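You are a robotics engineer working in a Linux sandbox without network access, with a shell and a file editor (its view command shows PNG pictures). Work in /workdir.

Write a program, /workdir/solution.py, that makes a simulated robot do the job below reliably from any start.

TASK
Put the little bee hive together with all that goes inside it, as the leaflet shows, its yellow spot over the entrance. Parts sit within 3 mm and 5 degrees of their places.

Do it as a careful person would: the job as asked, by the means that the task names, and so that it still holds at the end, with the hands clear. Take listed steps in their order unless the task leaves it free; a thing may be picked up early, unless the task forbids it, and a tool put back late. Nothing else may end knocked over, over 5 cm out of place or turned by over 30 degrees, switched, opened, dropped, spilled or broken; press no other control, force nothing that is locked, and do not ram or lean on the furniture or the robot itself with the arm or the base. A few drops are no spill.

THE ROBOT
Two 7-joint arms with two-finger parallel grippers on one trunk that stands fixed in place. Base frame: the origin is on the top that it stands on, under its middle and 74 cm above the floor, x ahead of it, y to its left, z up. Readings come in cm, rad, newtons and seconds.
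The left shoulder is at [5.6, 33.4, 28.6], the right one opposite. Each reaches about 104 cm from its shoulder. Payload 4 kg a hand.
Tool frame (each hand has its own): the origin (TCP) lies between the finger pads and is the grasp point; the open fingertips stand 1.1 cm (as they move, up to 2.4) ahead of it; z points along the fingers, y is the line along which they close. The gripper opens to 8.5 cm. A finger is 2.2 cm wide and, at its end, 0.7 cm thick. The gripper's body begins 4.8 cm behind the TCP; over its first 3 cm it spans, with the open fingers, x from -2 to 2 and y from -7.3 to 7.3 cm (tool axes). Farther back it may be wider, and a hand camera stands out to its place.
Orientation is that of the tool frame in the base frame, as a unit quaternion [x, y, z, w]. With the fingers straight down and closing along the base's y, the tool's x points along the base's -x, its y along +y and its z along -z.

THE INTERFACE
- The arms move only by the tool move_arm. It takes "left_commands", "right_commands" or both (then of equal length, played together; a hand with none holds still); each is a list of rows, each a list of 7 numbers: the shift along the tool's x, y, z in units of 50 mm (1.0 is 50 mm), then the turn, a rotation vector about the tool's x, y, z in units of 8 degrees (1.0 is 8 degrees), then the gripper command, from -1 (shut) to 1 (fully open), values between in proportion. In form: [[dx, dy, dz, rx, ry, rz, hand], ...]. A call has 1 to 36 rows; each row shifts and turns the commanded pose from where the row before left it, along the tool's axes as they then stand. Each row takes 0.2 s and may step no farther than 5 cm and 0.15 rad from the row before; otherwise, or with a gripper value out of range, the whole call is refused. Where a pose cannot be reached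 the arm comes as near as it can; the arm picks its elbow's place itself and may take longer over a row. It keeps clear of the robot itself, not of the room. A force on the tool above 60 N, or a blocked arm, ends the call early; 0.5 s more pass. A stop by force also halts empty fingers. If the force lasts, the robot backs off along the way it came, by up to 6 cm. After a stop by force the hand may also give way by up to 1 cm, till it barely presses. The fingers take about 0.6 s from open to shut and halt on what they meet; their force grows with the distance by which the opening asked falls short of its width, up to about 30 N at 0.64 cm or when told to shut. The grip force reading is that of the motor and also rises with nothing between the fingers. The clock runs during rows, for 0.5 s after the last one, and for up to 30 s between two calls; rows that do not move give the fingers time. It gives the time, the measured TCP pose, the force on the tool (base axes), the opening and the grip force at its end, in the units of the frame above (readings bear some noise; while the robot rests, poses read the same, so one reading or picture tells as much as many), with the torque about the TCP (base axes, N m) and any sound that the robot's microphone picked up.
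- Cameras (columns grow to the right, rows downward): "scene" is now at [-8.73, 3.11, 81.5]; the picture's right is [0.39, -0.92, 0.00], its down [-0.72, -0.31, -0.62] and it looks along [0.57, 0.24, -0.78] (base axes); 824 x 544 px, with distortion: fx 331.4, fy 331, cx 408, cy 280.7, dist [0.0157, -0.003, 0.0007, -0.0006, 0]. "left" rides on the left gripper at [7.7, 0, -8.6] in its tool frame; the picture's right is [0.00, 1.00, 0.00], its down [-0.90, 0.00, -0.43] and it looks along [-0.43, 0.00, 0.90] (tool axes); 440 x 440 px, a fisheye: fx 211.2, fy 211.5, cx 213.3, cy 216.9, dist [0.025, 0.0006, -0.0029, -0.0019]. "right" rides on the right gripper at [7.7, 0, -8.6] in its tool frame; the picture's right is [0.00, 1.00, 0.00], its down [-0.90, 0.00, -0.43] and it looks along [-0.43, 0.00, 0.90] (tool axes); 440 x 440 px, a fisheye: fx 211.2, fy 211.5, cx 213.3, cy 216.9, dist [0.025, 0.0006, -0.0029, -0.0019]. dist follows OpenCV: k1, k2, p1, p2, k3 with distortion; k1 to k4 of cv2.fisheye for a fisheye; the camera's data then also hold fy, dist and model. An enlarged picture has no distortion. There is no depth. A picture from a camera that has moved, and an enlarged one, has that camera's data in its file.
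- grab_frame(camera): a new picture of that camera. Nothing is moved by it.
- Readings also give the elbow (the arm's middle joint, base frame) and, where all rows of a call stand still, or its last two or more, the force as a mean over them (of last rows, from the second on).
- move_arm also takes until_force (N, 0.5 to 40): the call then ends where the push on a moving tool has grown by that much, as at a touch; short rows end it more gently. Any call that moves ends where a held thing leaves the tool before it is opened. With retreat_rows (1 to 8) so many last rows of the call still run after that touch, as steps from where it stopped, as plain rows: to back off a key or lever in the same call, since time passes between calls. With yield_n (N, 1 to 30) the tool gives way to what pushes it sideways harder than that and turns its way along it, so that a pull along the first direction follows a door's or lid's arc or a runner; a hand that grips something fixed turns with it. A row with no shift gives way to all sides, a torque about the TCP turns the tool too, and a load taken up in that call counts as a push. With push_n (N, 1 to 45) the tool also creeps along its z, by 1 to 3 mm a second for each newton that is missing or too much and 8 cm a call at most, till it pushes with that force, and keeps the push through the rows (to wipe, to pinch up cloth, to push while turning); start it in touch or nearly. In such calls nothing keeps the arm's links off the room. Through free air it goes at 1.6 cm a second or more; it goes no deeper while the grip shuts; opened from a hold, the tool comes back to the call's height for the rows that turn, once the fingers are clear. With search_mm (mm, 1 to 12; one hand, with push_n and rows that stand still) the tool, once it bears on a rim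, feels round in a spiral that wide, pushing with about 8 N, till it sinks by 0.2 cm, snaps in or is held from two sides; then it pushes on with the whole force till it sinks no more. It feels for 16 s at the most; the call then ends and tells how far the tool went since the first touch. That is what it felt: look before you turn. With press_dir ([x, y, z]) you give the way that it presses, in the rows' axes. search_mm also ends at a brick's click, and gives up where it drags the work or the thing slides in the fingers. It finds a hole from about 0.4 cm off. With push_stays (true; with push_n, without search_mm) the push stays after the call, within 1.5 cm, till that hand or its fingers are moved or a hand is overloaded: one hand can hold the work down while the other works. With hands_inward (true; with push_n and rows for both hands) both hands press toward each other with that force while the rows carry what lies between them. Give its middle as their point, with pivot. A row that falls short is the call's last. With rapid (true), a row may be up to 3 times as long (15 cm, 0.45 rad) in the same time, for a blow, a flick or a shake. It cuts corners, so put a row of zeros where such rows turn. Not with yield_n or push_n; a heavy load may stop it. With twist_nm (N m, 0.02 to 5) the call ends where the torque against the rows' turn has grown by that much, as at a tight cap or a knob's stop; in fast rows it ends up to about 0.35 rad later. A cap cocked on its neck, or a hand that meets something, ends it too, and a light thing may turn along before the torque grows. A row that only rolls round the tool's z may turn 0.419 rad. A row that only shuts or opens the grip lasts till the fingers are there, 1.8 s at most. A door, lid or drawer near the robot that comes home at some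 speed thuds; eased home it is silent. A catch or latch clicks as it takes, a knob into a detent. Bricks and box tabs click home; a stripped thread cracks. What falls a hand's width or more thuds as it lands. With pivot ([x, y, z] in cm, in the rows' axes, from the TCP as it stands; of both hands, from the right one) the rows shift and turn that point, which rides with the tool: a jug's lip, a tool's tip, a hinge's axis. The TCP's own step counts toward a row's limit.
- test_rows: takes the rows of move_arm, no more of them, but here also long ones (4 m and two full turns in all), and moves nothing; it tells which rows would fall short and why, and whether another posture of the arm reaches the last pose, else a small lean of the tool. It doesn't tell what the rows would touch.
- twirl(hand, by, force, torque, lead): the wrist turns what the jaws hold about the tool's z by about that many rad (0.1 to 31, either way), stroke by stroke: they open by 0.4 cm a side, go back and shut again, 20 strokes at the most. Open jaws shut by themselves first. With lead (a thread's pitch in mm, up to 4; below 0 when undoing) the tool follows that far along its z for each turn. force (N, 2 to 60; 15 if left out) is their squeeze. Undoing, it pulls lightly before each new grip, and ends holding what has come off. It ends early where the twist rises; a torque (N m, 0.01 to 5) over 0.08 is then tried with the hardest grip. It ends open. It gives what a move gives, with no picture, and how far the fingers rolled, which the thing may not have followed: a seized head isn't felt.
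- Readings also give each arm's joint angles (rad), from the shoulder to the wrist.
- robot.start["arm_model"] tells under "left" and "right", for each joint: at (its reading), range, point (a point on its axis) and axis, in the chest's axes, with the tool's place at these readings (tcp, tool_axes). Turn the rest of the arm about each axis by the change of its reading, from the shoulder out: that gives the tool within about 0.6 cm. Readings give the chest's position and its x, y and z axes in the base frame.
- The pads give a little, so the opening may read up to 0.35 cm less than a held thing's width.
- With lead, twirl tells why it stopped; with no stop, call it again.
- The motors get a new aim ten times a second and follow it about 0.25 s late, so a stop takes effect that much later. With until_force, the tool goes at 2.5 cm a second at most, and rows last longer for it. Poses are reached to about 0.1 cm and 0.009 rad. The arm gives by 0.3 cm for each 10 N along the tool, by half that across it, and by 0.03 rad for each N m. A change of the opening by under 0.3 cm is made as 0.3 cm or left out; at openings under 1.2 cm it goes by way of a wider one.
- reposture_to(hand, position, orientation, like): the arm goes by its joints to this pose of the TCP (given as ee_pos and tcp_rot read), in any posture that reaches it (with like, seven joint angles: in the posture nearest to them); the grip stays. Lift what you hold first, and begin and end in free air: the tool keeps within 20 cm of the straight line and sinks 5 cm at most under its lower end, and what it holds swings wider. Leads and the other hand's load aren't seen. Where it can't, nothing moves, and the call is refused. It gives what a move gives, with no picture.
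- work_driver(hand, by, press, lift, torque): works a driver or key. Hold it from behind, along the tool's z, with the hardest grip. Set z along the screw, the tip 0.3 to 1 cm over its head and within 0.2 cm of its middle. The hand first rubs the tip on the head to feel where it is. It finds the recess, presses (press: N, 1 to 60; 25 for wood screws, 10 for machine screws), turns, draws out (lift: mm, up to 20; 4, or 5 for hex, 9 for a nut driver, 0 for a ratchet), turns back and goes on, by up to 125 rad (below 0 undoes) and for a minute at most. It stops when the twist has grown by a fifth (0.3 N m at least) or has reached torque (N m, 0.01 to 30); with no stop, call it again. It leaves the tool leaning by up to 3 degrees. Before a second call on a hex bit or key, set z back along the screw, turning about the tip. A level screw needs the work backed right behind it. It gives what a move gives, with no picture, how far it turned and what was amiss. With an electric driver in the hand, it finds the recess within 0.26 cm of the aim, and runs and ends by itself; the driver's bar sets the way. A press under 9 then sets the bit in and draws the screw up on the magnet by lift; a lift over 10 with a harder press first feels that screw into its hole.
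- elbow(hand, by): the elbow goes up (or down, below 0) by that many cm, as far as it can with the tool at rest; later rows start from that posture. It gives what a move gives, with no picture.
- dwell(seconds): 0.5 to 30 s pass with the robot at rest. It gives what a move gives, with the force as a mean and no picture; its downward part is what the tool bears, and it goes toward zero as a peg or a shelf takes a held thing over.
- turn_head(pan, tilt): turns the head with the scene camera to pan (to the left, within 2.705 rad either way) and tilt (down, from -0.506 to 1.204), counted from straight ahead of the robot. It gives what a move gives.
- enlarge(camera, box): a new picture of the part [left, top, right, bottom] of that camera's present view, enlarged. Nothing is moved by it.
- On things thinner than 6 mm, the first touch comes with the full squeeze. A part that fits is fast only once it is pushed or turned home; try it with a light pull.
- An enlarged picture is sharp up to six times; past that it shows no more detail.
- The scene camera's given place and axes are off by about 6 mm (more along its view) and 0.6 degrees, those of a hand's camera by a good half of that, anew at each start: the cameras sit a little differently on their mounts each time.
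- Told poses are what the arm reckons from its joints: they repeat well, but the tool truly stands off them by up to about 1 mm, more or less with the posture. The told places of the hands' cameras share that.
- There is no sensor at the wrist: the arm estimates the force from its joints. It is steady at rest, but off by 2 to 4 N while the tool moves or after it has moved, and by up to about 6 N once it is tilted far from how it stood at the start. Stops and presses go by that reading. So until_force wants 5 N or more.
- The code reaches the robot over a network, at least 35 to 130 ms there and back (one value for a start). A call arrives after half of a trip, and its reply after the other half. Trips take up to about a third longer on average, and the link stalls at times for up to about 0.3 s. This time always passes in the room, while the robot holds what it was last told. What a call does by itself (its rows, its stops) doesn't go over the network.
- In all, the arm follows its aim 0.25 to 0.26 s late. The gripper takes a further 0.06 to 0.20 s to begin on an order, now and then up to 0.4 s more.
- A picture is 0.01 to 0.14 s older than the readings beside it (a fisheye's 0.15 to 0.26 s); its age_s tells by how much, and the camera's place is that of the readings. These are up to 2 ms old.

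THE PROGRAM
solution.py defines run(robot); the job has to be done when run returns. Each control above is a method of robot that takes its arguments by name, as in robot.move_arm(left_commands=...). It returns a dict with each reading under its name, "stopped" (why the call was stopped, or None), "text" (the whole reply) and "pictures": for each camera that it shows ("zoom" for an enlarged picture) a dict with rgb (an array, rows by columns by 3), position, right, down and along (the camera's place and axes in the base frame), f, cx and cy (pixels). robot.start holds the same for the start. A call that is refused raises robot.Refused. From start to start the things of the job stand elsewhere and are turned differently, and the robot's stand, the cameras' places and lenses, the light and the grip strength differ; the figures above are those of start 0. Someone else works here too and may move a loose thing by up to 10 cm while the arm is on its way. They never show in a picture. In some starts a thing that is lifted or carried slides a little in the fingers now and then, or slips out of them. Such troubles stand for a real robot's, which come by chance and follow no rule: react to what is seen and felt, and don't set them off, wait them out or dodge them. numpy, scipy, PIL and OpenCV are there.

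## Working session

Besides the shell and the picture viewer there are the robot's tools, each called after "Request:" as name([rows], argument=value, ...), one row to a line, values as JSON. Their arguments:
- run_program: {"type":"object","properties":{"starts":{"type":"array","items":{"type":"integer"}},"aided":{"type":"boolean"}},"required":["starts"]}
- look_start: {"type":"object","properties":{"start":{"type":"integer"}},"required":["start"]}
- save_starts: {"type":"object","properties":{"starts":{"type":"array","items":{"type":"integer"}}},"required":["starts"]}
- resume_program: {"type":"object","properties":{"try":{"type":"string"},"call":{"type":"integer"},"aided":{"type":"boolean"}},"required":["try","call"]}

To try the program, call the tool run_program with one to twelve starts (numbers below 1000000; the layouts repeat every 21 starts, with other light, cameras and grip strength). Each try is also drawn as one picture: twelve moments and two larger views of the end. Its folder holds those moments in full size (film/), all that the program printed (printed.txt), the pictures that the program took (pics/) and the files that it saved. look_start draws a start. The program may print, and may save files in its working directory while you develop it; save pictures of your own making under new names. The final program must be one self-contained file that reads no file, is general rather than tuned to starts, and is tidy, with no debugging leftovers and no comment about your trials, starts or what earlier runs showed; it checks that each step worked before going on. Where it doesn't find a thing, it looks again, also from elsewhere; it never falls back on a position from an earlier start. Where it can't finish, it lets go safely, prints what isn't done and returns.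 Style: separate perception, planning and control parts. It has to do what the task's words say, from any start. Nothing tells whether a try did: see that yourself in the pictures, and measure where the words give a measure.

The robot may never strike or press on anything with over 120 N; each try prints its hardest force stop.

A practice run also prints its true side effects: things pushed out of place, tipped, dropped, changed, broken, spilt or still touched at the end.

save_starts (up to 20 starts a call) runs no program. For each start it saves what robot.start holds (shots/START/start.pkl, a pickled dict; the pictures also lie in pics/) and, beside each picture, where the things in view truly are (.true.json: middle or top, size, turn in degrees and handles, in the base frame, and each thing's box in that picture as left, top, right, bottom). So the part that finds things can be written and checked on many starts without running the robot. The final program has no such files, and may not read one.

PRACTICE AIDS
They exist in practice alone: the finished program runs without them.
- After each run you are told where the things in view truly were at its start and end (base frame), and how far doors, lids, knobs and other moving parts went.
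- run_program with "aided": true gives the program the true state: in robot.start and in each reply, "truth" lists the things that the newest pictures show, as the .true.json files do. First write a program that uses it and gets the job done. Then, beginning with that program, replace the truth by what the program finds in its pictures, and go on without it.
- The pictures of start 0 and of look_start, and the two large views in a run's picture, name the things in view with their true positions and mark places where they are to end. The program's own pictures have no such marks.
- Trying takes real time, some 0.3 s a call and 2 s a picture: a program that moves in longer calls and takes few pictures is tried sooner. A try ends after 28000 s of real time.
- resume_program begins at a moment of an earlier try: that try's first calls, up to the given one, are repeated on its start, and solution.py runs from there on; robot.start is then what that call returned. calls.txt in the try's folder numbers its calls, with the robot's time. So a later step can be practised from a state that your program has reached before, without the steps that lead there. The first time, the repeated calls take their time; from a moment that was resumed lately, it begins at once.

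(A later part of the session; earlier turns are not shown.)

```bash
cd /workdir && sed -n 330,600p src/e_percept.py
```

```text
        while apart and left.any() and len(kept) < count:
            kept.append(left.argmax())
            left &= np.linalg.norm(marks - marks[kept[-1]], axis=1).max(1) > apart
        return poses[kept] if apart else poses

    def around(self, poses, shifts, turns):
        """Each pose with every shift and every turn about the thing's middle."""
        middles = poses[:, :3, :3] @ self.shape.middle + poses[:, :3, 3]
        result = np.tile(np.eye(4), (len(poses), len(turns), len(shifts), 1, 1))
        matrices = Rotation.from_rotvec(turns).as_matrix() @ poses[:, None, :3, :3]
        result[..., :3, :3] = matrices[:, :, None]
        result[..., :3, 3] = (middles[:, None] - matrices @ self.shape.middle)[:, :, None] + shifts
        return result.reshape(-1, 4, 4)

    def narrow(self, poses, reach, axes=(X, Y, Z), count=1):
        """The best poses within reach of the given ones, shifted along two axes and turned about a third."""
        while reach > 0.25:
            step = reach / 3
            shifts = np.array([a * axes[0] + b * axes[1] for a, b in product(steps(reach, step), repeat=2)])
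            turns = np.outer(steps(reach, step) / max(self.shape.radius, 3), axes[2])
            turns = np.zeros((1, 3)) if self.kind in ROUND and abs(poses[0, :3, 2] @ axes[2]) > 0.9 else turns
            poses = self.best(self.around(poses, shifts, turns), step, count, apart=reach)
            reach = step
        return poses

    def standing_in(self, area, height):
        """Likely poses of the thing, upright at this height within an area."""
        spots = grid(area, self.step).reshape(-1, 2)
        feet = np.c_[spots, np.full(len(spots), height + 0.3)]
        for shape, frame in self.solids if self.kind != "board" else ():
            feet = feet[shape.solid_at(transform(inverse(frame), feet)) < 0]
        poses = self.around(np.eye(4)[None], feet - 0.3 * Z, self.headings)
        poses = self.best(self.best(poses, None, 4000), self.step, 14, apart=1.5 * self.step)
        return self.narrow(poses, self.step, count=6)

    def dropped(self, turns, spots, ground, corner):
        """For each turn and spot, the pose in which the thing first touches a map of heights."""
        probes = self.shape.skin[::len(self.shape.skin) // 60 + 1]
        points = (np.concatenate([self.shape.corners, probes]) - self.shape.middle) @ turns.transpose(0, 2, 1)
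        poses = np.tile(np.eye(4), (len(turns), len(spots), 1, 1))
        for k, (turn, some) in enumerate(zip(turns, points)):
            cells = np.clip((spots[:, None] + some[:, :2] - corner) / CELL + 0.5, 0, np.array(ground.shape) - 1).astype(int)
            poses[k, :, :3, :3] = turn
            poses[k, :, :3, 3] = np.c_[spots, (ground[cells[..., 0], cells[..., 1]] - some[:, 2]).max(1)] \
                - turn @ self.shape.middle
        return poses.reshape(-1, 4, 4)

    def jostle(self, poses, reach, count):
        """Improves poses by random shifts and turns that grow smaller, and keeps the best."""
        random = np.random.default_rng(0)
        while reach > 0.25:
            trials = np.repeat(poses[:, None], 160, 1)
            middles = trials[:, 1:, :3, :3] @ self.shape.middle + trials[:, 1:, :3, 3]
            shifts, turns = random.normal(0, reach / 2.5, (2, 159, 3)) * random.uniform(0.3, 1.2, (159, 1))
            trials[:, 1:, :3, :3] = Rotation.from_rotvec(1.5 * turns / self.shape.radius).as_matrix() @ trials[:, 1:, :3, :3]
            trials[:, 1:, :3, 3] = middles + shifts - trials[:, 1:, :3, :3] @ self.shape.middle
            scores = np.array([self.scores(group, reach / 2) for group in trials])
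            order = np.argsort(-scores.max(1))[:max(count, int(0.75 * len(poses)))]
            poses, reach = trials[order, scores.argmax(1)[order]], 0.8 * reach
        return poses[:count]

    def fallen_in(self, area, supports):
        """Likely poses of the thing after a fall within an area, any way up, on or against the supports."""
        low, high = bounds(np.array(area), self.shape.radius)
        tops = heights(supports, grid((low, high), CELL)).astype(np.float32)
        grounds = tops, cv2.erode(tops, np.ones((5, 5)))
        flat = np.array([pose(turn=heading)[:3, :3] @ lie[:3, :3] for lie in self.shape.lies for heading in self.headings])
        turns = np.concatenate([flat, Rotation.random(500, 0).as_matrix()])
        spots = grid(area, self.step).reshape(-1, 2)
        promise = np.max([self.scores(self.dropped(turn[None], spots, ground, low), None)
                          for turn in turns[::23] for ground in grounds], 0)
        spots = spots[np.argsort(-promise)[:90]]
        poses = np.concatenate([self.best(self.dropped(turns, spots, ground, low), None, 4000) for ground in grounds])
        poses = self.jostle(self.best(poses, self.step, 50, apart=1.5 * self.step), 1.5 * self.step, 4)
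        flips = Rotation.create_group("O").as_rotvec() @ poses[0, :3, :3].T
        return [*poses, *self.jostle(self.around(poses[:1], np.zeros((1, 3)), flips), self.step, 8)]


def overlaps(thing, scenery):
    solid = [other for other in without(scenery, thing) if not (thing.kind in ROUND and other.kind == "crown")]
    return thing.kind != "board" and gap(solids_of([thing]), solids_of(solid), 0) < -0.3


def choose(views, thing, poses, freedom_of, scenery, along=(), habit=0.0):
    """Fits the thing from each pose, leaves it at the best and returns the evidence; habit favours the first."""
    others = [other for freedom in along for other in freedom.things]
    before, results = [other.pose for other in others], []
    for start in poses:
        thing.pose = start
        fit(views, [freedom_of(thing), *along], scenery)
        score = evidence(views, thing, scenery) * (0.4 if overlaps(thing, scenery) else 1)
        results.append((score + habit * (not results), score, thing.pose, [other.pose for other in others],
                        [view.wobble for view in views]))
        for other, frame in zip(others, before):
            other.pose = frame
    _, score, thing.pose, frames, wobbles = max(results, key=lambda result: result[0])
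    for other, frame in zip(others, frames):
        other.pose = frame
    for view, wobble in zip(views, wobbles):
        view.wobble = wobble
    return score


def without(things, *left_out):
    return [thing for thing in things if thing not in left_out]


def resting(thing):
    return standing([thing])


def relocate(views, thing, scenery, reach, freedom_of=resting, axes=(X, Y, Z), along=()):
    """Looks for the thing near where it is thought to be. Returns the evidence."""
    found = Search(views, thing.kind, without(scenery, thing)).narrow(thing.pose[None], reach, axes, count=2)
    return choose(views, thing, [thing.pose, *found], freedom_of, scenery, along, habit=0.06)


def find(views, thing, scenery, area):
    """Looks for the thing standing upright anywhere in an area. Returns the evidence for the best guess."""
    height = {"board": 0.0, "plug": BOARD_HEIGHT + 0.2}.get(thing.kind, BOARD_HEIGHT)
    poses = Search(views, thing.kind, without(scenery, thing)).standing_in(area, height)
    return choose(views, thing, poses, resting, scenery)


def lay_flat(thing):
    """Puts a thing that lies on the board, as nearly as can be seen, exactly onto it."""
    thing.settled = False
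    for lie in thing.shape.lies:
        up = thing.pose[:3, :3] @ lie[2, :3]
        rise = transform(lie, thing.shape.middle)[2] + BOARD_HEIGHT - thing.middle[2]
        if up[2] > np.cos(min(0.3 / thing.shape.radius, 0.1)) and abs(rise) < 0.25:
            thing.pose, thing.settled = shifted(turned(thing.pose, np.cross(up, Z), thing.middle), Z * rise), True


def relabel(thing):
    """Of the poses in which a symmetrical part looks the same, gives it the plainest."""
    frame = thing.pose
    if thing.kind in ROUND:
        level = abs(frame[2, 2]) > 0.95
        spin = np.arctan2(frame[1, 0], frame[1, 1]) if level else np.arctan2(frame[2, 1], -frame[2, 0])
        thing.pose = frame @ pose(turn=-Z * spin)
    elif thing.kind == "fondant" and frame[2, 2] < 0:
        thing.pose = turned(frame, frame[:3, 1] * np.pi, thing.middle)


# ------------------------------------------------------------------------ the scene

CERTAIN, SURE, DOUBTFUL = 0.6, 0.45, 0.3  # evidence
LANDMARKS = ("body", "feeder", "floor", "roof")
KIT = (*LANDMARKS, "board", "fondant", "frame", "frame", "frame", "frame", "excluder", "crown", "block", "plug", "cork")


class Scene:
    """Where the things are and how the cameras sit, as the pictures have shown."""

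    def __init__(self):
        self.things, self.hive = [], []
        self.mounts = {"scene": Mount(0.0007), **{hand: Mount(0.002) for hand in HANDS}}

    def one(self, kind):
        return next((thing for thing in self.things if thing.kind == kind), None)

    @property
    def corners(self):
        return np.concatenate([thing.corners for thing in self.things])

    @property
    def loose(self):
        return [thing for thing in without(self.things, *self.hive) if thing.kind not in FIXTURES]

    def area(self, point=(0, 0), reach=1000.0):
        """The part of the board and its margin that lies within reach of a point."""
        low, high = bounds(self.one("board").corners[:, :2], 5)
        middle = np.clip(point[:2], low, high)
        return np.maximum(low, middle - reach), np.minimum(high, middle + reach)

    def missing(self, kinds):
        known = [thing.kind for thing in self.things]
        return [kind for k, kind in enumerate(kinds) if kinds[:k + 1].count(kind) > known.count(kind)]

    def discover(self, views, kinds, area):
        """Looks for those of the kinds that are not yet known."""
        for kind in self.missing(kinds):
            thing = Thing(kind, np.eye(4))
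            if find(views, thing, [*self.things, thing], self.area() if self.one("board") else area) > SURE:
                self.things.append(thing)
                if kind == "board":
                    thing.pose = thing.pose @ pose(turn=Z * np.pi * (thing.pose[0, 0] < 0))
                    self.things.append(Thing("rack", thing.pose))

    def calibrate(self, head, hands):
        """Sets the cameras' mounts right by the things that all of them see."""
        before = {thing: thing.middle for thing in self.things}
        self.things = [thing for thing in self.things if relocate(hands, thing, self.things, 4) > DOUBTFUL]
        if self.things:
            shift = np.median([thing.middle - before[thing] for thing in self.things], 0)
            head.mount.error = inverse(head.told) @ shifted(head.told @ head.mount.error, shift)
            self.refine([head, *hands], (0.4, 0.25, 0.12, 0.06))

    def refine(self, views, blurs=(0.12, 0.06, 0.04)):
        fit(views, [resting(thing) for thing in self.things], self.things, blurs, calibrate=True)

    def confirm(self, views, thing):
        """Measures a loose thing anew. False, and nothing changes, if it isn't near its place."""
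        before = thing.pose
        if relocate(views, thing, self.things, 1.5, resting if thing.settled else unbound) < SURE:
            thing.pose = before
            return False
        relabel(thing)
        return True

    def recover(self, views, thing, reach):
        """Looks for a thing within reach of its last place, any way up. False, and nothing changes, if in vain."""
        before, others, area = thing.pose, without(self.things, thing), self.area(thing.middle, reach)
        search = Search(views, thing.kind, others)
        poses = [*search.standing_in(area, BOARD_HEIGHT)[:3], before, *search.fallen_in(area, solids_of(others))]
        if choose(views, thing, poses, unbound, self.things) < SURE + 0.05:
            thing.pose = before
            return False
        relabel(thing)
        lay_flat(thing)
        return True

    def hive_evidence(self, views):
        scores = [evidence(views, thing, self.things, None) for thing in self.hive if thing.shape.radius > 10]
        return max([score for score in scores if score is not None] or [SURE])

    def trace_hive(self, views):
        """Follows the hive as a whole if it has been moved."""
        marker = self.one("body") if self.one("body") in self.hive else self.hive[0]
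        before, places = marker.pose, [inverse(marker.pose) @ thing.pose for thing in self.hive]
        search = Search(views, marker.kind, without(self.things, *self.hive))
        results = []
        for start in (before, *search.standing_in(self.area(marker.middle, 13), before[2, 3])):
            for thing, place in zip(self.hive, places):
                thing.pose = start @ place
            fit(views, [standing(self.hive)], self.things)
            results.append((self.hive_evidence(views) - 0.03 * angle_between(before, marker.pose), marker.pose))
        score, best = max(results, key=lambda result: result[0])
        for thing, place in zip(self.hive, places):
            thing.pose = (best if score > SURE else before) @ place
        return score > SURE

    def refresh(self, views):
        """Follows whatever the views show to have been set down elsewhere."""
        for thing in self.loose:
            before = thing.pose
            if thing.settled and evidence(views, thing, self.things, unseen=1.0) < DOUBTFUL \
                    and find(views, thing, self.things, self.area(thing.middle, 13)) < CERTAIN:
                thing.pose = before
        if self.hive_evidence(views) < SURE:
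            self.trace_hive(views)

    def measure(self, views, thing, tool=None):
        """Measures a part, held by a tool or let go, together with the hive. False if either isn't seen."""
        fit(views, [standing(self.hive)], self.things)
        if self.hive_evidence(views) < SURE and not self.trace_hive(views) and self.hive_evidence(views) < DOUBTFUL:
            return False
        freedom_of = unbound if tool is None else lambda thing: gripped(thing, tool)
        axes = (X, Z, Y) if tool is None else tool[:3, [0, 2, 1]].T
        return relocate(views, thing, self.things, 1.5, freedom_of, axes, [standing(self.hive)]) > SURE - 0.05
```

```bash
cd /workdir && cat src/f_planning.py src/g_control.py
```

```text
# ======================================================================== planning

class Setback(Exception):
    """Something went wrong that another attempt may mend."""


class Impasse(Exception):
    """The job cannot be taken further."""


@dataclass(frozen=True)
class Step:
    """A part, the part that bears it, its seat there and how far above the seat the two first meet."""
    kind: str
    base: str
    seat: tuple
    entry: float
    press: float = 0.0


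STEPS = (
    Step("block", "floor", (4.55, ENTRANCE, 1.2), 1.4),
    Step("body", "floor", (-1.25, 0, 2.6), 0.95),
    Step("excluder", "body", (0, GROOVE, -1.4), 11.4),
    *(Step("frame", "body", (0, slot, 0.8), 9.2) for slot in FRAME_SLOTS),
    Step("feeder", "body", (0, FEEDER_SLOT, 3.4), 7.3),
    Step("fondant", "feeder", (0, 0, 0.35), 7.15),
    Step("crown", "body", (0, 0, 10), 0.9),
    Step("cork", "crown", (0, BIG_HOLE, 1.1), 0.7, press=14),
    Step("plug", "crown", (0, SMALL_HOLE, -0.7), 2.5, press=14),
    Step("roof", "crown", (0, 0, -0.8), 4.5),
)


@dataclass(frozen=True)
class Hold:
    """How a part may be gripped: points of its top with the line of closing, and depths; the best first."""
    spots: tuple
    width: float
    depths: tuple
    spins: int = 2  # how many ways round it fits
    release: float = 1.2  # how far the fingers open to let go
    soft: bool = False


def walls(x, y, top):
    return ((-x, 0, top), X), ((x, 0, top), X), ((0, -y, top), Y), ((0, y, top), Y)


HOLDS = {
    "block": Hold((((0, 0, 1.4), X),), 1.2, (1.2, 0.9), release=0.8),
    "body": Hold(walls(5.8, 8.9, 10), 1.2, (3.2, 2.6), spins=1),
    "excluder": Hold((((0, 0, 12.1), Y),), 0.4, (2.4, 1.4)),
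    "frame": Hold((((0, 0, 10.1), Y),), 1.4, (1.7, 1.1, 0.6), release=0.4),
    "feeder": Hold((((0, 0, 7.5), Y),), 4.2, (1.6, 0.8), release=0.6),
    "fondant": Hold((((0, 0, 6.8), Y),), 3.2, (1.9, 1.0), release=0.5, soft=True),
    "crown": Hold(walls(6.1, 9.2, 3.7), 0.6, (1.7, 1.3), spins=1),
    "cork": Hold((((0, 0, 2.1), Y), ((0, 0, 2.1), X)), 3.2, (1.15, 0.8), spins=8, release=0.8),
    "plug": Hold((((0, 0, 3.8), Y), ((0, 0, 3.8), X)), 2.2, (1.1, 0.8), spins=8, release=0.8),
    "roof": Hold((((0, 0, 7.2), X),), 1.76, (1.8, 1.3)),
}
ROUND = ("cork", "plug")
TILTS = np.radians([0, 8, -8, 15, -15, 23, -23, 32, -32, 45, -45])
HOVER, LIFT, APPROACH = 2.5, 4.0, 2.5  # fingertips over a part; a part off its place; a part over its entry

# The table, and the room on the robot's side of the board in which the leaflet stands; in the board's frame.
KEEP_OUT = Shape([box(span(45), span(70), (-3, 0), "table"),
                  prism(1, span(45), [(-15.5, 0), (-32, 27.5), (-45, 27.5), (-45, 0)], "leaflet")])


def grip_pose(spot, axis, tilt, depth, width):
    """The tool in a part's frame, tilted about the line of closing, with its lowest corner at this depth."""
    tool = pose(turn=axis * tilt) @ pose(turn=np.c_[np.cross(axis, -Z), axis, -Z])
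    beyond_middle = (depth / 2 - 1.1 * abs(np.sin(tilt))) / np.cos(tilt)
    return shifted(tool, spot - Z * depth / 2 + tool[:3, 2] * (beyond_middle - fingertip(width)))


def miss_of(thing, seat):
    """How a part stands off a pose: the shift of its middle, its tilt and its turn."""
    local = inverse(seat) @ thing.pose
    turn = 0.0 if thing.kind in ROUND else np.arctan2(local[1, 0], local[0, 0])
    period = 2 * np.pi / HOLDS[thing.kind].spins
    return (transform(local, thing.shape.middle) - thing.shape.middle, tilt_of(local),
            abs((turn + period / 2) % period - period / 2))


def seated(thing, seat):
    shift, tilt, turn = miss_of(thing, seat)
    return length(shift[:2]) < 0.26 and abs(shift[2]) < 0.2 and max(tilt, turn) < 0.065


@dataclass
class Plan:
    """How one hand takes a part to its seat."""
    step: Step
    thing: Thing
    base: Thing
    hand: str
    grip: np.ndarray  # the tool in the part's frame
    depth: float
    spin: float
    opening: float = FULL_OPENING

    @property
    def hold(self):
        return HOLDS[self.step.kind]

    @property
    def grasp(self):
        return self.thing.pose @ self.grip

    @property
    def hover(self):
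        way = self.thing.pose[:3, 2] if tilt_of(self.thing.pose) < 0.6 else -self.grasp[:3, 2]
        return shifted(self.grasp, way * (self.depth + HOVER))

    def seat(self, height=0.0):
        return shifted(self.base.pose @ pose(self.step.seat, Z * self.spin), Z * height)

    def tool(self, height=0.0):
        return self.seat(height) @ self.grip

    def load(self, tool):
        return [*hand_solids(tool, self.hold.width), (self.thing.shape, tool @ inverse(self.grip))]


def strain(hand, tool):
    """How awkward a pose is for the arm."""
    stretch = length(wrist_of(tool) - shoulder(hand))
    return max(stretch - 66, 0) / 3 + 0.1 * lean_and_roll(tool)[3] ** 2


class Planner:
    """Chooses grips, ways and places to look from."""

    def __init__(self, scene):
        self.scene = scene

    def obstacles(self, *left_out):
        board = self.scene.one("board").pose
        board = board if board[0, 0] > 0 else board @ pose(turn=Z * np.pi)
        return [*solids_of(without(self.scene.things, *left_out)), (KEEP_OUT, board)]

    def next_part(self, step):
        """Of the loose parts for a step, the one nearest to the hive."""
        loose = [thing for thing in without(self.scene.things, *self.scene.hive) if thing.kind == step.kind]
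        return min(loose, key=lambda thing: length(thing.middle - self.scene.hive[0].middle))

    def candidates(self, step, thing):
        """Every plan within reach, with its cost."""
        hold, base = HOLDS[step.kind], self.scene.one(step.base)
        aside = thing.middle[1] - self.scene.hive[0].middle[1]
        for hand, (rank, (spot, axis)), way, tilt, (shallow, depth) in product(
                HANDS, enumerate(hold.spots), SIDES, TILTS, enumerate(hold.depths)):
            grip = grip_pose(spot, way * axis, tilt, depth, hold.width)
            for spin in np.arange(hold.spins) * 2 * np.pi / hold.spins:
                plan = Plan(step, thing, base, hand, grip, depth, spin)
                tools = (plan.grasp, shifted(plan.grasp, Z * (LIFT + 2)), plan.tool(), plan.tool(step.entry + 2 * APPROACH))
                if not all(within_reach(hand, tool) for tool in tools[:2]):
                    break
                if all(within_reach(hand, tool) for tool in tools[2:]):
                    yield (sum(strain(hand, tool) for tool in tools) / 2 + 4 * abs(tilt) + 1.5 * rank + 3 * shallow
                           + 0.5 * angle_between(tools[0], tools[2]) + max(-aside * HANDS[hand] - 8, 0) / 3), plan

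    def plan(self, step, thing, busy_hand):
        """The best plan that leaves the hand room at both ends."""
        if thing.kind in ROUND:
            thing.pose = turned(thing.pose, -thing.pose[:3, 2] * self.idle_turn(thing), thing.middle)
        around = self.obstacles(thing)
        ranked = sorted(self.candidates(step, thing), key=lambda each: each[0] - 0.4 * (each[1].hand == busy_hand))
        for _, plan in ranked[:150]:
            width = plan.hold.width
            if gap(hand_solids(plan.grasp, width), around, 0.1) < 0.05 or self.drop(plan) is None:
                continue
            for room in (2.0, 1.2, 0.7, 0.35):
                path = [between(plan.grasp, plan.hover, share) for share in (0, 0.3, 0.6, 1)]
                if all(gap(hand_solids(tool, width + room), around, room / 8) >= room / 8 for tool in path):
                    plan.opening = width + room
                    return plan
        raise Impasse(f"no hand can take the {thing.kind} as it lies")

    @staticmethod
    def idle_turn(thing):
        """By how much a round part's frame is turned about its axis from the one with a level y axis."""
        if tilt_of(thing.pose) < 0.3:
            return np.arctan2(thing.pose[1, 0], thing.pose[0, 0])
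        return np.arctan2(thing.pose[2, 1], -thing.pose[2, 0])

    def drop(self, plan):
        """How far above its seat a part has to be let go for the fingers to stay clear, or None."""
        around, hold = self.obstacles(plan.thing), plan.hold
        for height in np.arange(0, plan.depth + 1.2, 0.1):
            if all(gap(hand_solids(plan.tool(height), opening), around, 0.2) > 0.06
                   for opening in (hold.width + hold.release, hold.width)):
                return height
        return None

    def route(self, hand, start, end, load, obstacles, room, rise=0.0):
        """Waypoints straight up, across and straight down: the lowest way that leaves room."""
        raised = lambda tool, height: shifted(tool, Z * max(height - tool[2, 3], 0))
        first = start[2, 3] + rise
        for margin, height in product((room, room / 2, room / 5), min(first, end[2, 3]) + np.arange(0, 26, 1.5)):
            up, over = raised(start, max(height, first)), raised(end, height)
            count = 3 + int(length(over[:3, 3] - up[:3, 3]) / 2.5 + 5 * angle_between(up, over))
            way = [between(up, over, share) for share in np.linspace(0, 1, count)]
            if all(within_reach(hand, tool) for tool in way[int(height <= start[2, 3]):]) \
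                    and all(gap(load(tool), obstacles, margin + 0.1) >= margin for tool in way[1:]):
                return [up, over, end]
        raise Setback("no way for the hand")

    def post(self, hand):
        """Where an idle hand watches the hive from."""
        side, middle = HANDS[hand], self.scene.hive[0].middle
        return pose((middle[0] - 6, middle[1] + 28.5 * side, 34), -0.26 * Y) @ pose(turn=-0.96 * side * X) @ FACING


def station(point, roll, height=22.0):
    """A pose from which a hand's camera looks down on a point."""
    return pose((point[0] - (1 if roll else 5), point[1], height), -0.21 * Y) @ pose(turn=roll * Z) @ FACING


# ======================================================================== control

FAST, CARRYING, GENTLE, CREEPING = 4.8, 3.0, 1.0, 0.25  # cm a row


class Rig:
    """Moves the arms and the fingers and takes the pictures."""

    def __init__(self, robot):
        self.robot, self.reading = robot, robot.start
        self.opening = dict.fromkeys(HANDS, FULL_OPENING)
        self.aim = {hand: self.tool(hand) for hand in HANDS}  # the orientation last commanded
        pictures = robot.start["pictures"]
        self.lenses = {camera: Lens(pictures[camera]) for camera in (*HANDS, "scene")}
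        self.mounts = {hand: inverse(self.tool(hand)) @ camera_pose(pictures[hand]) for hand in HANDS}
        self.head = camera_pose(pictures["scene"])

    def tool(self, hand):
        return pose(self.reading[f"{hand}_ee_pos"], Rotation.from_quat(self.reading[f"{hand}_tcp_rot"]).as_matrix())

    def width(self, hand):
        return self.reading[f"{hand}_grip_width"]

    def force(self, hand):
        return np.array(self.reading[f"{hand}_ft_force"])

    def still_row(self, hand):
        return [0.0] * 6 + [2 * self.opening[hand] / FULL_OPENING - 1]

    def rows(self, hand, waypoints, speed):
        """Eased rows from the present pose through the waypoints, and the orientation that each commands."""
        here, aim = self.tool(hand), self.aim[hand]
        lag = pose(turn=here[:3, :3].T @ aim[:3, :3])
        rows, last = [], here
        for goal in waypoints:
            sweep = length(lean_and_roll(goal) - lean_and_roll(here))
            effort = max(length(goal[:3, 3] - here[:3, 3]) / speed, sweep / min(0.13, speed / 25))
            count = int(np.ceil(1.5 * effort)) if effort > 1 else 1
            for share in np.arange(1, count + 1) / count:
                point = between(here, goal, share * share * (3 - 2 * share))
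                shift = aim[:3, :3].T @ (point[:3, 3] - last[:3, 3])
                turn = turn_of(inverse(aim) @ point @ lag)
                last, aim = point, point @ lag
                rows.append(([*map(float, shift / 5), *map(float, np.degrees(turn) / 8), self.still_row(hand)[6]], aim))
            here = goal
        return rows

    def move(self, paths, speed=FAST, guard=None, rest=0):
        """Takes hands through their waypoints. Returns why the move was stopped, or None."""
        plans = {hand: self.rows(hand, waypoints, speed) for hand, waypoints in paths.items()}
        count = max(map(len, plans.values())) + rest
        for hand, plan in plans.items():
            plan += [(self.still_row(hand), plan[-1][1])] * (count - len(plan))
        for first in range(0, count, 36):
            batch = {hand: plan[first:first + 36] for hand, plan in plans.items()}
            self.reading = self.robot.move_arm(
                **{f"{hand}_commands": [row for row, _ in plan] for hand, plan in batch.items()},
                **({"until_force": guard} if guard else {}))
            stopped = self.reading["stopped"]
            for hand, plan in batch.items():
                aims = [aim for _, aim in plan]
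                if stopped:
                    self.aim[hand] = min([self.aim[hand], *aims], key=lambda aim: self.offset(hand, aim))
                else:
                    self.aim[hand] = aims[-1]
            if stopped:
                return stopped
        return None

    def offset(self, hand, goal):
        """How far the tool is from a pose; a turn counts as the way of a point 10 cm out."""
        here = self.tool(hand)
        return length(goal[:3, 3] - here[:3, 3]) + 10 * angle_between(here, goal)

    def settle(self, hand, goal, point=None, tolerance=0.035):
        """Works off the arm's friction until a point that rides with the tool is where the goal puts it."""
        local = np.zeros(3) if point is None else transform(inverse(goal), point)
        for _ in range(4):
            here = self.tool(hand)
            miss = transform(goal, local) - transform(here, local)
            level = angle_between(here, goal) < 0.005
            if level and length(miss * (1, 1, 0.5)) < tolerance:
                break
            stopped = self.move({hand: [shifted(here, miss) if level else goal]}, GENTLE, rest=2)
            if stopped:
                return stopped
        return None

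    def jaws(self, hand, opening):
        self.opening[hand] = float(np.clip(opening, 0, FULL_OPENING))
        self.reading = self.robot.move_arm(**{f"{hand}_commands": [self.still_row(hand)]})

    def raise_elbow(self, hand, goal):
        """Goes to a pose in the posture with the elbow up and the wrist unwound."""
        line = goal[:3, 3] - shoulder(hand)
        self.reading = self.robot.reposture_to(
            hand=hand, position=goal[:3, 3].tolist(),
            orientation=Rotation.from_matrix(goal[:3, :3]).as_quat().tolist(),
            like=[float(-HANDS[hand] * np.arctan2(line[1], line[0])), 0.2, 0.0, 1.55, 0.0, 1.1, 0.0])
        self.aim[hand] = self.tool(hand) if self.offset(hand, goal) > 0.6 else goal

    def face(self, point):
        """Turns the head to a point."""
        line = point - self.head[:3, 3]
        self.reading = self.robot.turn_head(pan=float(np.arctan2(point[1], point[0])),
                                            tilt=float(np.arctan2(-line[2], length(line[:2]))))
        self.head = camera_pose(self.picture("scene"))

    def picture(self, camera, points=None):
        """A picture, enlarged to the points if any are given."""
        place = self.head if camera == "scene" else self.tool(camera) @ self.mounts[camera]
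        window = None if points is None else self.lenses[camera].window(transform(inverse(place), points))
        if window is None:
            return self.robot.grab_frame(camera=camera)["pictures"][camera]
        return self.robot.enlarge(camera=camera, box=window)["pictures"]["zoom"]
```

```bash
cd /workdir && cat src/h_job.py dev/tail.py dev/snap.py dev/plan1.py dev/mk.sh
```

```text
# ======================================================================== the job

WORK_AREA = np.array([(39, -40, 0), (83, 64, 8)], float)  # the part of the table that both arms serve
ATTEMPTS = 8
GUARD = 8.0  # N
GATE = 0.8  # a part over its entry, for the last look before it goes in
NUDGES = ((0, 0), (0, 0), (0.07, 0), (-0.07, 0), (0, 0.07), (0, -0.07))


class Job:
    def __init__(self, robot):
        self.rig, self.scene = Rig(robot), Scene()
        self.planner = Planner(self.scene)
        self.hand = "left"  # the one at work
        self.held = None  # the plan of the part in its fingers
        self.home = None  # where that part was taken from

    # -------------------------------------------------------------------- looking

    def look(self, camera, points=None):
        rig = self.rig
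        solids = [solid for hand in HANDS for solid in hand_solids(rig.tool(hand), rig.width(hand), hand != camera)]
        limbs = np.concatenate([np.linspace(rig.reading[f"{hand}_elbow"], joint, 10) for hand in HANDS
                                for joint in (shoulder(hand), wrist_of(rig.tool(hand)))])
        return View(rig.picture(camera, points), self.scene.mounts[camera], solids, limbs)

    def look_at_seat(self, plan):
        """Views of a part and its seat from the hand at work, the idle hand and the head."""
        near = np.concatenate([plan.thing.corners, transform(plan.seat(plan.step.entry), plan.thing.shape.corners)])
        wide = np.concatenate([near, plan.base.corners])
        return [self.look(self.hand, box_round(near, 2)),
                self.look(other_hand(self.hand), box_round(wide, 0.5)), self.look("scene", box_round(wide, 0.5))]

    def clear_view(self):
        """Brings both arms up and aside, elbows high, and turns the head to the table."""
        rig = self.rig
        rig.move({hand: [shifted(rig.tool(hand), Z * (36 - rig.tool(hand)[2, 3])),
                         pose((48, 36 * side, 36), rig.tool(hand)[:3, :3])] for hand, side in HANDS.items()})
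        for hand, side in HANDS.items():
            rig.raise_elbow(hand, pose((52, 42 * side, 34), -0.26 * Y) @ FACING)
        rig.face(WORK_AREA.mean(0))

    def survey(self):
        """Finds the whole kit: the large parts with the head, then all of it from above."""
        rig, scene = self.rig, self.scene
        area, views = WORK_AREA[:, :2], []
        for aside, height in ((21, 22), (13, 27), (29, 25)):
            head = self.look("scene", box_round(WORK_AREA))
            scene.discover([head], LANDMARKS, area)
            middle = np.mean(bounds(scene.corners) if len(scene.things) > 2 else WORK_AREA, 0)
            hands = []
            for roll in (0, 1.4, -1.4) if aside > 20 else (0, 1.4):
                rig.move({hand: [station(middle + Y * aside * side, roll * side, height)]
                          for hand, side in HANDS.items()}, rest=3)
                hands += [self.look(hand) for hand in HANDS]
            scene.discover(hands, LANDMARKS, area)
            scene.calibrate(head, hands)
            views = [*views[:7], head, *hands]
            scene.discover(views, KIT, area)
            if not scene.missing(KIT):
                scene.refine(views)
                scene.hive = [scene.one("floor")]
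                return
        raise Impasse("not found: " + ", ".join(scene.missing(KIT)))

    def search(self, thing):
        """Finds a part that is not where it should be, looking from more and more places."""
        scene = self.scene
        top = scene.corners[:, 2].max()
        views = []
        for roll, back in ((0, 0), (1.2, 3), (-1.2, 3), (0, 10)):
            spots = (station(thing.middle - X * way, roll, top + 11) for way in back + np.arange(0, 20, 3))
            spot = next((spot for spot in spots if within_reach(self.hand, spot)), None)
            if spot is None:
                continue
            self.travel(self.hand, spot, FULL_OPENING)
            region = box_round(np.array([thing.middle * (1, 1, 0), thing.middle]), 14)
            views = [*views[-3:], self.look(self.hand), self.look(other_hand(self.hand)), self.look("scene", region)]
            if scene.confirm(views, thing) or scene.trace(views, thing, upright(thing.kind)) \
                    or scene.trace(views, thing, toppled(thing.kind, BOARD_HEIGHT), 20):
                return
        raise Impasse(f"the {thing.kind} is nowhere to be seen")

    # -------------------------------------------------------------------- moving

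    def check(self, stopped):
        if self.held and self.rig.width(self.hand) < 0.5 * self.held.hold.width:
            self.held = None
            raise Setback("the part slipped out")
        if stopped:
            raise Setback(stopped)

    def travel(self, hand, goal, opening):
        """Takes an empty hand to a pose, over everything in between."""
        rig, other = self.rig, other_hand(hand)
        if rig.offset(hand, goal) < 1 and abs(rig.opening[hand] - opening) < 0.3:
            return
        obstacles = self.planner.obstacles() + hand_solids(rig.tool(other), rig.width(other))
        way = self.planner.route(hand, rig.tool(hand), goal, lambda tool: hand_solids(tool, opening), obstacles, 4.0)
        rig.opening[hand] = opening
        self.check(rig.move({hand: way}, rest=3))

    def carry(self, goal, rise):
        rig, plan, other = self.rig, self.held, other_hand(self.hand)
        obstacles = self.planner.obstacles(plan.thing) + hand_solids(rig.tool(other), rig.width(other))
        way = self.planner.route(self.hand, rig.tool(self.hand), goal, plan.load, obstacles, 2.4, rise)
        self.go(way, CARRYING)

    def go(self, waypoints, speed):
        stopped = self.rig.move({self.hand: waypoints}, speed, rest=2)
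        self.follow()
        self.check(stopped)

    def follow(self):
        """Notes where the held part has got to."""
        if self.held:
            self.held.thing.pose = self.rig.tool(self.hand) @ inverse(self.held.grip)

    def feel_towards(self, goal, speed, guard=GUARD):
        """Moves until the hand or its load meets something. True if it got to the goal."""
        rig = self.rig
        before = rig.force(self.hand)
        for _ in range(4):
            stopped = rig.move({self.hand: [goal]}, speed, guard)
            self.follow()
            self.check(None)
            if not stopped or length(rig.force(self.hand) - before) > 0.7 * guard:
                break
        return not stopped

    def settle(self, goal, point=None):
        stopped = self.rig.settle(self.hand, goal, point)
        self.follow()
        self.check(stopped)

    def withdraw(self, height):
        """Draws the open hand straight up, gently at first."""
        tool = self.rig.tool(self.hand)
        self.go([shifted(tool, Z * min(height, 2))], GENTLE)
        self.go([shifted(tool, Z * height)], CARRYING)

    # -------------------------------------------------------------------- taking

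    def pick(self, plan):
        """Takes a part. False if it turned out to stand elsewhere and needs a new plan."""
        rig, scene, thing = self.rig, self.scene, plan.thing
        self.travel(other_hand(plan.hand), self.planner.post(other_hand(plan.hand)), FULL_OPENING)
        self.hand, planned = plan.hand, plan.grasp
        self.travel(self.hand, plan.hover, plan.opening)
        views = [self.look(self.hand, box_round(thing.corners, 3)), self.look("scene", box_round(scene.corners))]
        if tilt_of(thing.pose) > 0.002:
            views.append(self.look(other_hand(self.hand), box_round(thing.corners, 5)))
        if not scene.confirm(views, thing):
            raise Setback("the part is not where it was")
        scene.refresh(views)
        if length(plan.grasp[:3, 3] - planned[:3, 3]) > 1 or angle_between(plan.grasp, planned) > 0.15:
            return False
        self.go([plan.hover], GENTLE)
        if not self.feel_towards(plan.grasp, GENTLE / 2):
            raise Setback("the fingers met something")
        self.settle(plan.grasp)
        if not scene.confirm([self.look(self.hand, box_round(thing.corners, 2))], thing) \
                or rig.offset(self.hand, plan.grasp) > 0.8:
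            raise Setback("the part is not between the fingers")
        self.squeeze(plan.hold)
        self.held, self.home = plan, thing.pose
        return True

    def squeeze(self, hold):
        rig = self.rig
        for opening in np.arange(hold.width + 0.27, hold.width - 0.7, -0.31) if hold.soft else (0,):
            rig.jaws(self.hand, opening)
            if rig.width(self.hand) < hold.width and rig.reading[f"{self.hand}_grasp_force"] > 4.5:
                break
        if not -0.38 < rig.width(self.hand) - hold.width < 0.3:
            raise Setback("the fingers did not close on the part")

    def let_go(self):
        plan, self.held = self.held, None
        self.rig.jaws(self.hand, max(plan.hold.width + plan.hold.release, 1.6))
        self.withdraw(plan.depth + HOVER + 1)

    # -------------------------------------------------------------------- fitting

    def measure(self, plan):
        """Sees how the part sits in the fingers and where the hive stands."""
        tool = self.rig.tool(self.hand)
        if not self.scene.measure(self.look_at_seat(plan), plan.thing, tool):
            self.follow()
            raise Setback("the held part or the hive cannot be made out")
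        plan.grip = inverse(plan.thing.pose) @ tool

    def align(self, plan, height, level, nudge=(0, 0)):
        """Brings the part's middle line, at a level above its foot, right over the seat. False if it can't."""
        goal = lambda: shifted(plan.tool(height), (*nudge, 0))
        point = lambda: transform(goal() @ inverse(plan.grip), Z * level)
        for _ in range(4):
            if not self.feel_towards(goal(), GENTLE / 2):
                return False
            self.settle(goal(), point())
            self.measure(plan)
            if length(plan.thing.corners - transform(plan.seat(height), plan.thing.shape.corners)).max() < 0.3:
                self.settle(goal(), point())
                return True
        return False

    def lower(self, plan, nudge):
        """Lets the part down from the gate. True if it may be let go where it then is."""
        step, drop = plan.step, self.planner.drop(plan)
        if drop is None:
            return False
        goal = lambda height: shifted(plan.tool(height), (*nudge, 0))
        legs = [(step.entry - 0.5, CREEPING), (drop + 0.6, GENTLE / 2)] if step.entry > drop + 2 else []
        if all(self.feel_towards(goal(height), speed) for height, speed in legs):
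            if drop > 0:
                return self.align(plan, drop, plan.thing.shape.high[2])
            before = self.rig.force(self.hand)
            self.feel_towards(goal(-0.1 - 0.04 * step.press), CREEPING, max(step.press, GUARD))
            push = (self.rig.force(self.hand) - before)[2]
            if push > 5:
                self.go([shifted(self.rig.tool(self.hand), Z * 0.03 * (push - 2))], CREEPING)
        self.measure(plan)
        return seated(plan.thing, plan.seat())

    def put(self, plan):
        """Carries the held part to the hive and lets it into its seat."""
        step = plan.step
        self.go([shifted(self.rig.tool(self.hand), Z * 2)], GENTLE)
        self.carry(plan.tool(step.entry + APPROACH), LIFT - 2)
        self.measure(plan)
        for nudge in NUDGES:
            if self.align(plan, step.entry + GATE, 0, nudge) and self.lower(plan, nudge):
                return self.let_go()
            height = plan.thing.pose[2, 3] - plan.seat()[2, 3]
            self.go([shifted(self.rig.tool(self.hand), Z * max(step.entry + GATE + 0.5 - height, 0.5))], GENTLE)
        raise Setback("the part does not go in")

    def inspect(self, plan):
        """Sees whether the part that was let go sits right; if so it counts as part of the hive."""
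        thing = plan.thing
        thing.pose = plan.seat()
        if not self.scene.measure(self.look_at_seat(plan), thing):
            raise Setback("the part is not at its seat")
        if not seated(thing, plan.seat()):
            return False
        local = inverse(plan.seat()) @ thing.pose
        shift = transform(local, thing.shape.middle) * (1, 1, 0)
        thing.pose = plan.seat() @ pose(shift, Z * np.arctan2(local[1, 0], local[0, 0]))
        self.scene.hive.append(thing)
        return True

    def put_back(self):
        """Sets the held part down where it was taken from."""
        plan = self.held
        tool = self.rig.tool(self.hand)
        inside = plan.seat(plan.step.entry + GATE)[2, 3] - plan.thing.pose[2, 3]
        if length((plan.thing.pose - plan.seat())[:2, 3]) < 2 and inside > 0:
            self.go([shifted(tool, Z * inside)], GENTLE)
        self.carry(shifted(self.home @ plan.grip, Z * LIFT), 1)
        self.feel_towards(shifted(self.home @ plan.grip, -Z * 0.5), GENTLE / 2)
        self.let_go()

    def free_hand(self):
        """After a setback: leaves the hand at work empty, open and above things."""
        try:
            if self.held:
                return self.put_back()
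        except Setback:
            if self.held:
                raise Impasse("the held part cannot be set down") from None
        self.rig.jaws(self.hand, max(self.rig.opening[self.hand], self.rig.width(self.hand) + 1, 2.4))
        self.withdraw(5)

    def build_in(self, step):
        thing = self.planner.next_part(step)
        for _ in range(ATTEMPTS):
            try:
                plan = self.planner.plan(step, thing, self.hand)
                if self.pick(plan):
                    self.put(plan)
                    if self.inspect(plan):
                        return
            except Setback:
                self.free_hand()
                self.search(thing)
        raise Impasse(f"the {step.kind} could not be brought to its seat")

    def stand_back(self):
        """Leaves both hands empty and clear of the hive."""
        if self.held:
            self.feel_towards(shifted(self.rig.tool(self.hand), -Z * self.held.thing.corners[:, 2].min()), GENTLE)
            self.let_go()
        for hand in HANDS if self.scene.hive else ():
            self.travel(hand, self.planner.post(hand), FULL_OPENING)


def run(robot):
    job, left = Job(robot), list(STEPS)
    try:
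        job.clear_view()
        job.survey()
        while left:
            job.build_in(left[0])
            left.pop(0)
    except (Impasse, Setback, robot.Refused) as reason:
        print(f"Stopped: {reason}. Not in place: {', '.join(step.kind for step in left)}.")
    try:
        job.stand_back()
    except (Setback, robot.Refused) as reason:
        print(f"The hands could not go back to their posts: {reason}.")
    if not left:
        print("The hive is together.")


# ---- development harness
import pickle, time, traceback, zlib
np.set_printoptions(precision=2, suppress=True, linewidth=200)
NAMES = {'hive floor':'floor','entrance block':'block','hive body':'body','queen excluder':'excluder','wax frame':'frame','frame feeder':'feeder','fondant block':'fondant','crown board':'crown','feed hole cork':'cork','queen cell plug':'plug','hive roof':'roof'}
class D: log=None; t=0; truth=[]; snaps=[]; notes=[]; job=None; pics=0; depth=0
def L(*a):
    print('%6.1f'%D.t, *a, file=D.log, flush=True)
def NOTE(*a):
    L('!!',*a); D.notes.append('%.0f '%D.t+' '.join(map(str,a))[:110])
class Proxy:
    def __init__(s,r): s._r=r; s.start=r.start; s.Refused=r.Refused
    def __getattr__(s,n):
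        f=getattr(s._r,n)
        def g(**k):
            r=f(**k); D.t=r.get('time_s',D.t)
            if n in('grab_frame','enlarge'): D.pics+=1
            if 'truth' in r: D.truth=r['truth']
            if r.get('stopped'): L('   stop:',r['stopped'][:90],[r[h+'_ft_force'] for h in HANDS if h+'_commands' in k])
            for l in r.get('text','').split('\n'):
                if 'heard' in l: NOTE(l)
            return r
        return g
def TR(thing):
    c=[t for t in D.truth if NAMES.get(t['name'])==thing.kind]
    if not c: return '-'
    t=min(c,key=lambda t:length(np.array(t['centre'])-thing.middle))
    return 'true %s y%s t%s err %s'%(t['centre'],t['yaw'],t['tilt'],thing.middle-t['centre'])
def PS(thing): return '%s %s %s'%(thing.kind,thing.middle,np.degrees(turn_of(thing.pose)).round(1))
_vi=View.__init__
def vi(s,picture,mount,solids,limbs):
    _vi(s,picture,mount,solids,limbs); r=D.job.rig
    s.meta=dict(pic={k:v for k,v in picture.items() if k!='rgb'},crc=zlib.crc32(np.ascontiguousarray(picture['rgb']).tobytes()),cam=[c for c,m in D.job.scene.mounts.items() if m is mount][0],limbs=limbs,tools={h:r.tool(h) for h in HANDS},widths={h:r.width(h) for h in HANDS})
View.__init__=vi
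def wrap_scene(name):
    f=getattr(Scene,name)
    def g(s,views,*a):
        thing=a[0] if a and isinstance(a[0],Thing) else None
        snap=dict(name=name,t=D.t,views=[v.meta for v in views],mounts={c:m.error.copy() for c,m in s.mounts.items()},things=[(t.kind,t.pose.copy()) for t in s.things],hive=[s.things.index(t) for t in s.hive],thing=s.things.index(thing) if thing else None,args=a[1:] if thing else a,truth=D.truth)
        before=[t.pose.copy() for t in s.things];t0=time.process_time()
        r=f(s,views,*a); dt=time.process_time()-t0
        snap['after']=[(t.kind,t.pose.copy()) for t in s.things];snap['result']=r;D.snaps.append(snap);n=len(D.snaps)-1
        if thing:
            b=before[s.things.index(thing)]
            L('  #%d'%n,name,r,PS(thing),'moved',thing.middle-transform(b,thing.shape.middle),'ev %.2f'%evidence(views,thing,s.things),[round(evidence([v],thing,s.things),2) for v in views],'hive %.2f'%s.hive_evidence(views) if name=='measure' else '',TR(thing),'cpu %.1f'%dt)
        elif name=='trace_hive': NOTE('#%d trace_hive'%n,r,s.hive[0].middle-transform(before[s.things.index(s.hive[0])],s.hive[0].shape.middle))
        elif name=='refresh': L('  #%d refresh'%n,'cpu %.1f'%dt,np.array([evidence(views,t,s.things,9) for t in s.things]))
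        else: L('  #%d'%n,name,len(s.things),'cpu %.1f'%dt)
        return r
    setattr(Scene,name,g)
for n in('discover','confirm','trace','trace_hive','refresh','measure'): wrap_scene(n)
def wrap(cls,name,pre=None,post=None):
    f=getattr(cls,name)
    def g(s,*a,**k):
        if pre: pre(s,*a,**k)
        try: r=f(s,*a,**k)
        except (Setback,Impasse) as e:
            if not hasattr(e,'seen'): e.seen=1; NOTE(type(e).__name__,name,e)
            raise
        if post: post(s,r,*a,**k)
        return r
    setattr(cls,name,g)
def MS(plan,h=0):
    sh,ti,tu=miss_of(plan.thing,plan.seat(h)); return '%s tilt %.1f turn %.1f'%(sh,np.degrees(ti),np.degrees(tu))
def TRM(plan):
    g=lambda th:min([t for t in D.truth if NAMES.get(t['name'])==th.kind] or [dict(centre=[np.nan]*3)],key=lambda t:length(np.array(t['centre'])-th.middle))['centre']
    return np.array(g(plan.thing))-g(plan.base)-(transform(plan.seat(),plan.thing.shape.middle)-plan.base.middle)
wrap(Job,'__init__',pre=lambda s,r:setattr(D,'job',s))
wrap(Job,'survey',post=lambda s,r:[L(' ',PS(t),TR(t)) for t in s.scene.things])
wrap(Job,'build_in',pre=lambda s,st:(L('=====',st.kind),SAVE()))
wrap(Planner,'plan',post=lambda s,p,*a:L(' plan',p.hand,np.degrees(lean_and_roll(p.grasp))[[0,1,3]].round(),np.degrees(lean_and_roll(p.tool()))[[0,1,3]].round(),'d',p.depth,'open',p.opening))
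wrap(Job,'pick',post=lambda s,r,p:L(' picked',r,s.rig.width(s.hand),s.rig.reading[s.hand+'_grasp_force']))
wrap(Job,'feel_towards',post=lambda s,r,g,*a:L('   feel',r,s.rig.tool(s.hand)[:3,3]-g[:3,3],'F',s.rig.force(s.hand)))
wrap(Job,'settle',post=lambda s,r,g,*a:L('   settle',s.rig.tool(s.hand)[:3,3]-g[:3,3],'%.3f'%angle_between(s.rig.tool(s.hand),g)))
def offs(s,r,w,*a):
    o=s.rig.offset(s.hand,w[-1])
    if o>.5: L('   SHORT go',s.rig.tool(s.hand)[:3,3]-w[-1][:3,3],'%.2f'%o)
wrap(Job,'go',post=offs)
wrap(Job,'travel',post=lambda s,r,h,g,o:s.rig.offset(h,g)>.6 and NOTE('SHORT travel',h,'%.2f'%s.rig.offset(h,g)))
wrap(Job,'measure',post=lambda s,r,p:L('   held miss',MS(p),'true',TRM(p)))
wrap(Job,'align',post=lambda s,r,p,h,*a:L(' align',r,'h %.2f'%h))
wrap(Job,'lower',post=lambda s,r,p,*a:L(' lower',r) if r else NOTE('lower failed',p.thing.kind,MS(p)))
wrap(Job,'inspect',post=lambda s,r,p:L(' inspect',r,MS(p),'true',TRM(p)) if r else NOTE('unseated',p.thing.kind,MS(p)))
for n in('put','put_back','free_hand','search','carry','let_go'): wrap(Job,n,pre=lambda s,*a,n=n:L(' >',n))
def SAVE(): pickle.dump(D.snaps,open('snaps.pkl','wb'))
_run=run
def run(robot):
    D.log=open('log.txt','w')
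    try: _run(Proxy(robot))
    except Exception: L(traceback.format_exc()); print(traceback.format_exc()[-700:])
    SAVE(); print('t %.0f pics %d cpu %.0f'%(D.t,D.pics,time.process_time())); print('\n'.join(D.notes[:12]))
import sys,time,glob,pickle,zlib,os
sys.path.insert(0,'/workdir/dev')
exec(''.join(open(f).read() for f in sorted(glob.glob('/workdir/src/*.py'))))
from mont import mont
np.set_printoptions(precision=2,suppress=True,linewidth=190)
NAMES = {'hive floor':'floor','entrance block':'block','hive body':'body','queen excluder':'excluder','wax frame':'frame','frame feeder':'feeder','fondant block':'fondant','crown board':'crown','feed hole cork':'cork','queen cell plug':'plug','hive roof':'roof'}
class Run:
    def __init__(s,name):
        s.dir='/workdir/runs/'+name;s.snaps=pickle.load(open(s.dir+'/snaps.pkl','rb'));f=s.dir+'/crc.pkl'
        if not os.path.exists(f): pickle.dump({zlib.crc32(np.ascontiguousarray(cv2.imread(p)[...,::-1]).tobytes()):p for p in glob.glob(s.dir+'/pics/*.png')},open(f,'wb'))
        s.crc=pickle.load(open(f,'rb'))
    def load(s,n,after=False):
        d=s.snaps[n];sc=Scene();sc.things=[Thing(k,p.copy()) for k,p in d['after' if after else 'things']];sc.hive=[sc.things[i] for i in d['hive']]
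        for c,e in d['mounts'].items(): sc.mounts[c].error=e.copy()
        V=[]
        for m in d['views']:
            pic=dict(m['pic'],rgb=np.ascontiguousarray(cv2.imread(s.crc[m['crc']])[...,::-1]))
            V.append(View(pic,sc.mounts[m['cam']],[x for h in HANDS for x in hand_solids(m['tools'][h],m['widths'][h],h!=m['cam'])],m['limbs']));V[-1].meta=m
        return sc,V,(sc.things[d['thing']] if d['thing'] is not None else None),d
def truth(d,thing):
    c=[t for t in d['truth'] if NAMES.get(t['name'])==thing.kind]
    return min(c,key=lambda t:length(np.array(t['centre'])-thing.middle)) if c else dict(centre=[np.nan]*3,tilt=0,yaw=0)
def draw(view,things,scenery,scale=1,crop=None):
    im=cv2.resize(view.rgb[...,::-1],None,fx=scale,fy=scale,interpolation=cv2.INTER_CUBIC)
    for k,t in enumerate(things):
        P,_=view.edges_of(t,scenery)
        for u in (view.project(P)+.5)*scale-.5: cv2.circle(im,tuple((u*16).round().astype(int)),12,(255,0,255) if k==0 else (255,255,0),-1,cv2.LINE_AA,4)
    if crop:
        u=view.project(things[0].middle)*scale;r=int(max(view.scale(things[0].middle)*things[0].shape.radius*crop*scale,30))
        im=cv2.getRectSubPix(im,(2*r,2*r),tuple(map(float,u)))
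    return im
def show(run,ns,out='/tmp/m.png',crop=1.3,H=400,cols=3):
    R=Run(run);ims=[]
    for n in ns:
        sc,V,t,d=R.load(n,True)
        ims+=[draw(v,[t]+without(sc.hive,t),sc.things,2,crop) for v in V]
    mont(ims,out,cols,H)
if __name__=='__main__': show(sys.argv[1],list(map(int,sys.argv[2:])))
import sys,time,glob
exec(''.join(open(f).read() for f in sorted(glob.glob('/workdir/src/*.py'))))
np.set_printoptions(precision=2,suppress=True,linewidth=170)
OFF=[('board',0,0,0),('body',-8.5,-27,.9),('floor',-4.75,0,.9),('roof',-8,29,.9),('crown',9,32,.9),('feeder',9,16,.9),('fondant',10,-12.5,.9),('excluder',8.5,-19,.9)]+[('frame',8.5,y,.9) for y in(-24,-29,-34,-39)]+[('block',11.5,-4.5,.9),('plug',11.5,4,1.1),('cork',11.5,9.2,.9)]
if __name__=='__main__':
  for O in((63,13,0),(58,13,0),(58,18,0)):
    sc=Scene();sc.things=[Thing(k,pose(np.add(O,(x,y,z)))) for k,x,y,z in OFF];sc.hive=[sc.one('floor')];P=Planner(sc);hand='left'
    cur={h:P.post(h) for h in HANDS};print(O)
    for st in STEPS:
        t0=time.time();th=P.next_part(st);p=P.plan(st,th,hand);t1=time.time()
        if p.hand!=hand: P.route(hand,cur[hand],P.post(hand),lambda t:hand_solids(t,8.5),P.obstacles(),4);cur[hand]=P.post(hand)
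        hand=p.hand;oth=hand_solids(cur[other_hand(hand)],8.5)
        w1=P.route(hand,cur[hand],p.hover,lambda t:hand_solids(t,p.opening),P.obstacles()+oth,4)
        w2=P.route(hand,shifted(p.grasp,2*Z),p.tool(st.entry+APPROACH),p.load,P.obstacles(th)+oth,2.4,2)
        print(' %-8s %-5s'%(st.kind,hand),'lean',np.degrees(lean_and_roll(p.grasp))[[0,1,3]].round(),'->',np.degrees(lean_and_roll(p.tool()))[[0,1,3]].round(),'at',p.grip[:3,3].round(1),'d',p.depth,'open %.2f drop %.1f'%(p.opening,P.drop(p)),'z',[round(w[2,3]) for w in w1],[round(w[2,3]) for w in w2],'wr %.0f'%max(length(wrist_of(w)-shoulder(hand)) for w in w1+w2),'t %.1f %.1f'%(t1-t0,time.time()-t1))
        th.pose=p.seat();sc.hive.append(th);cur[hand]=p.tool(p.depth+3.5)
#!/bin/bash
cd /workdir; cat src/*.py "$@" > solution.py; python3 -m py_compile solution.py; rm -rf __pycache__
```

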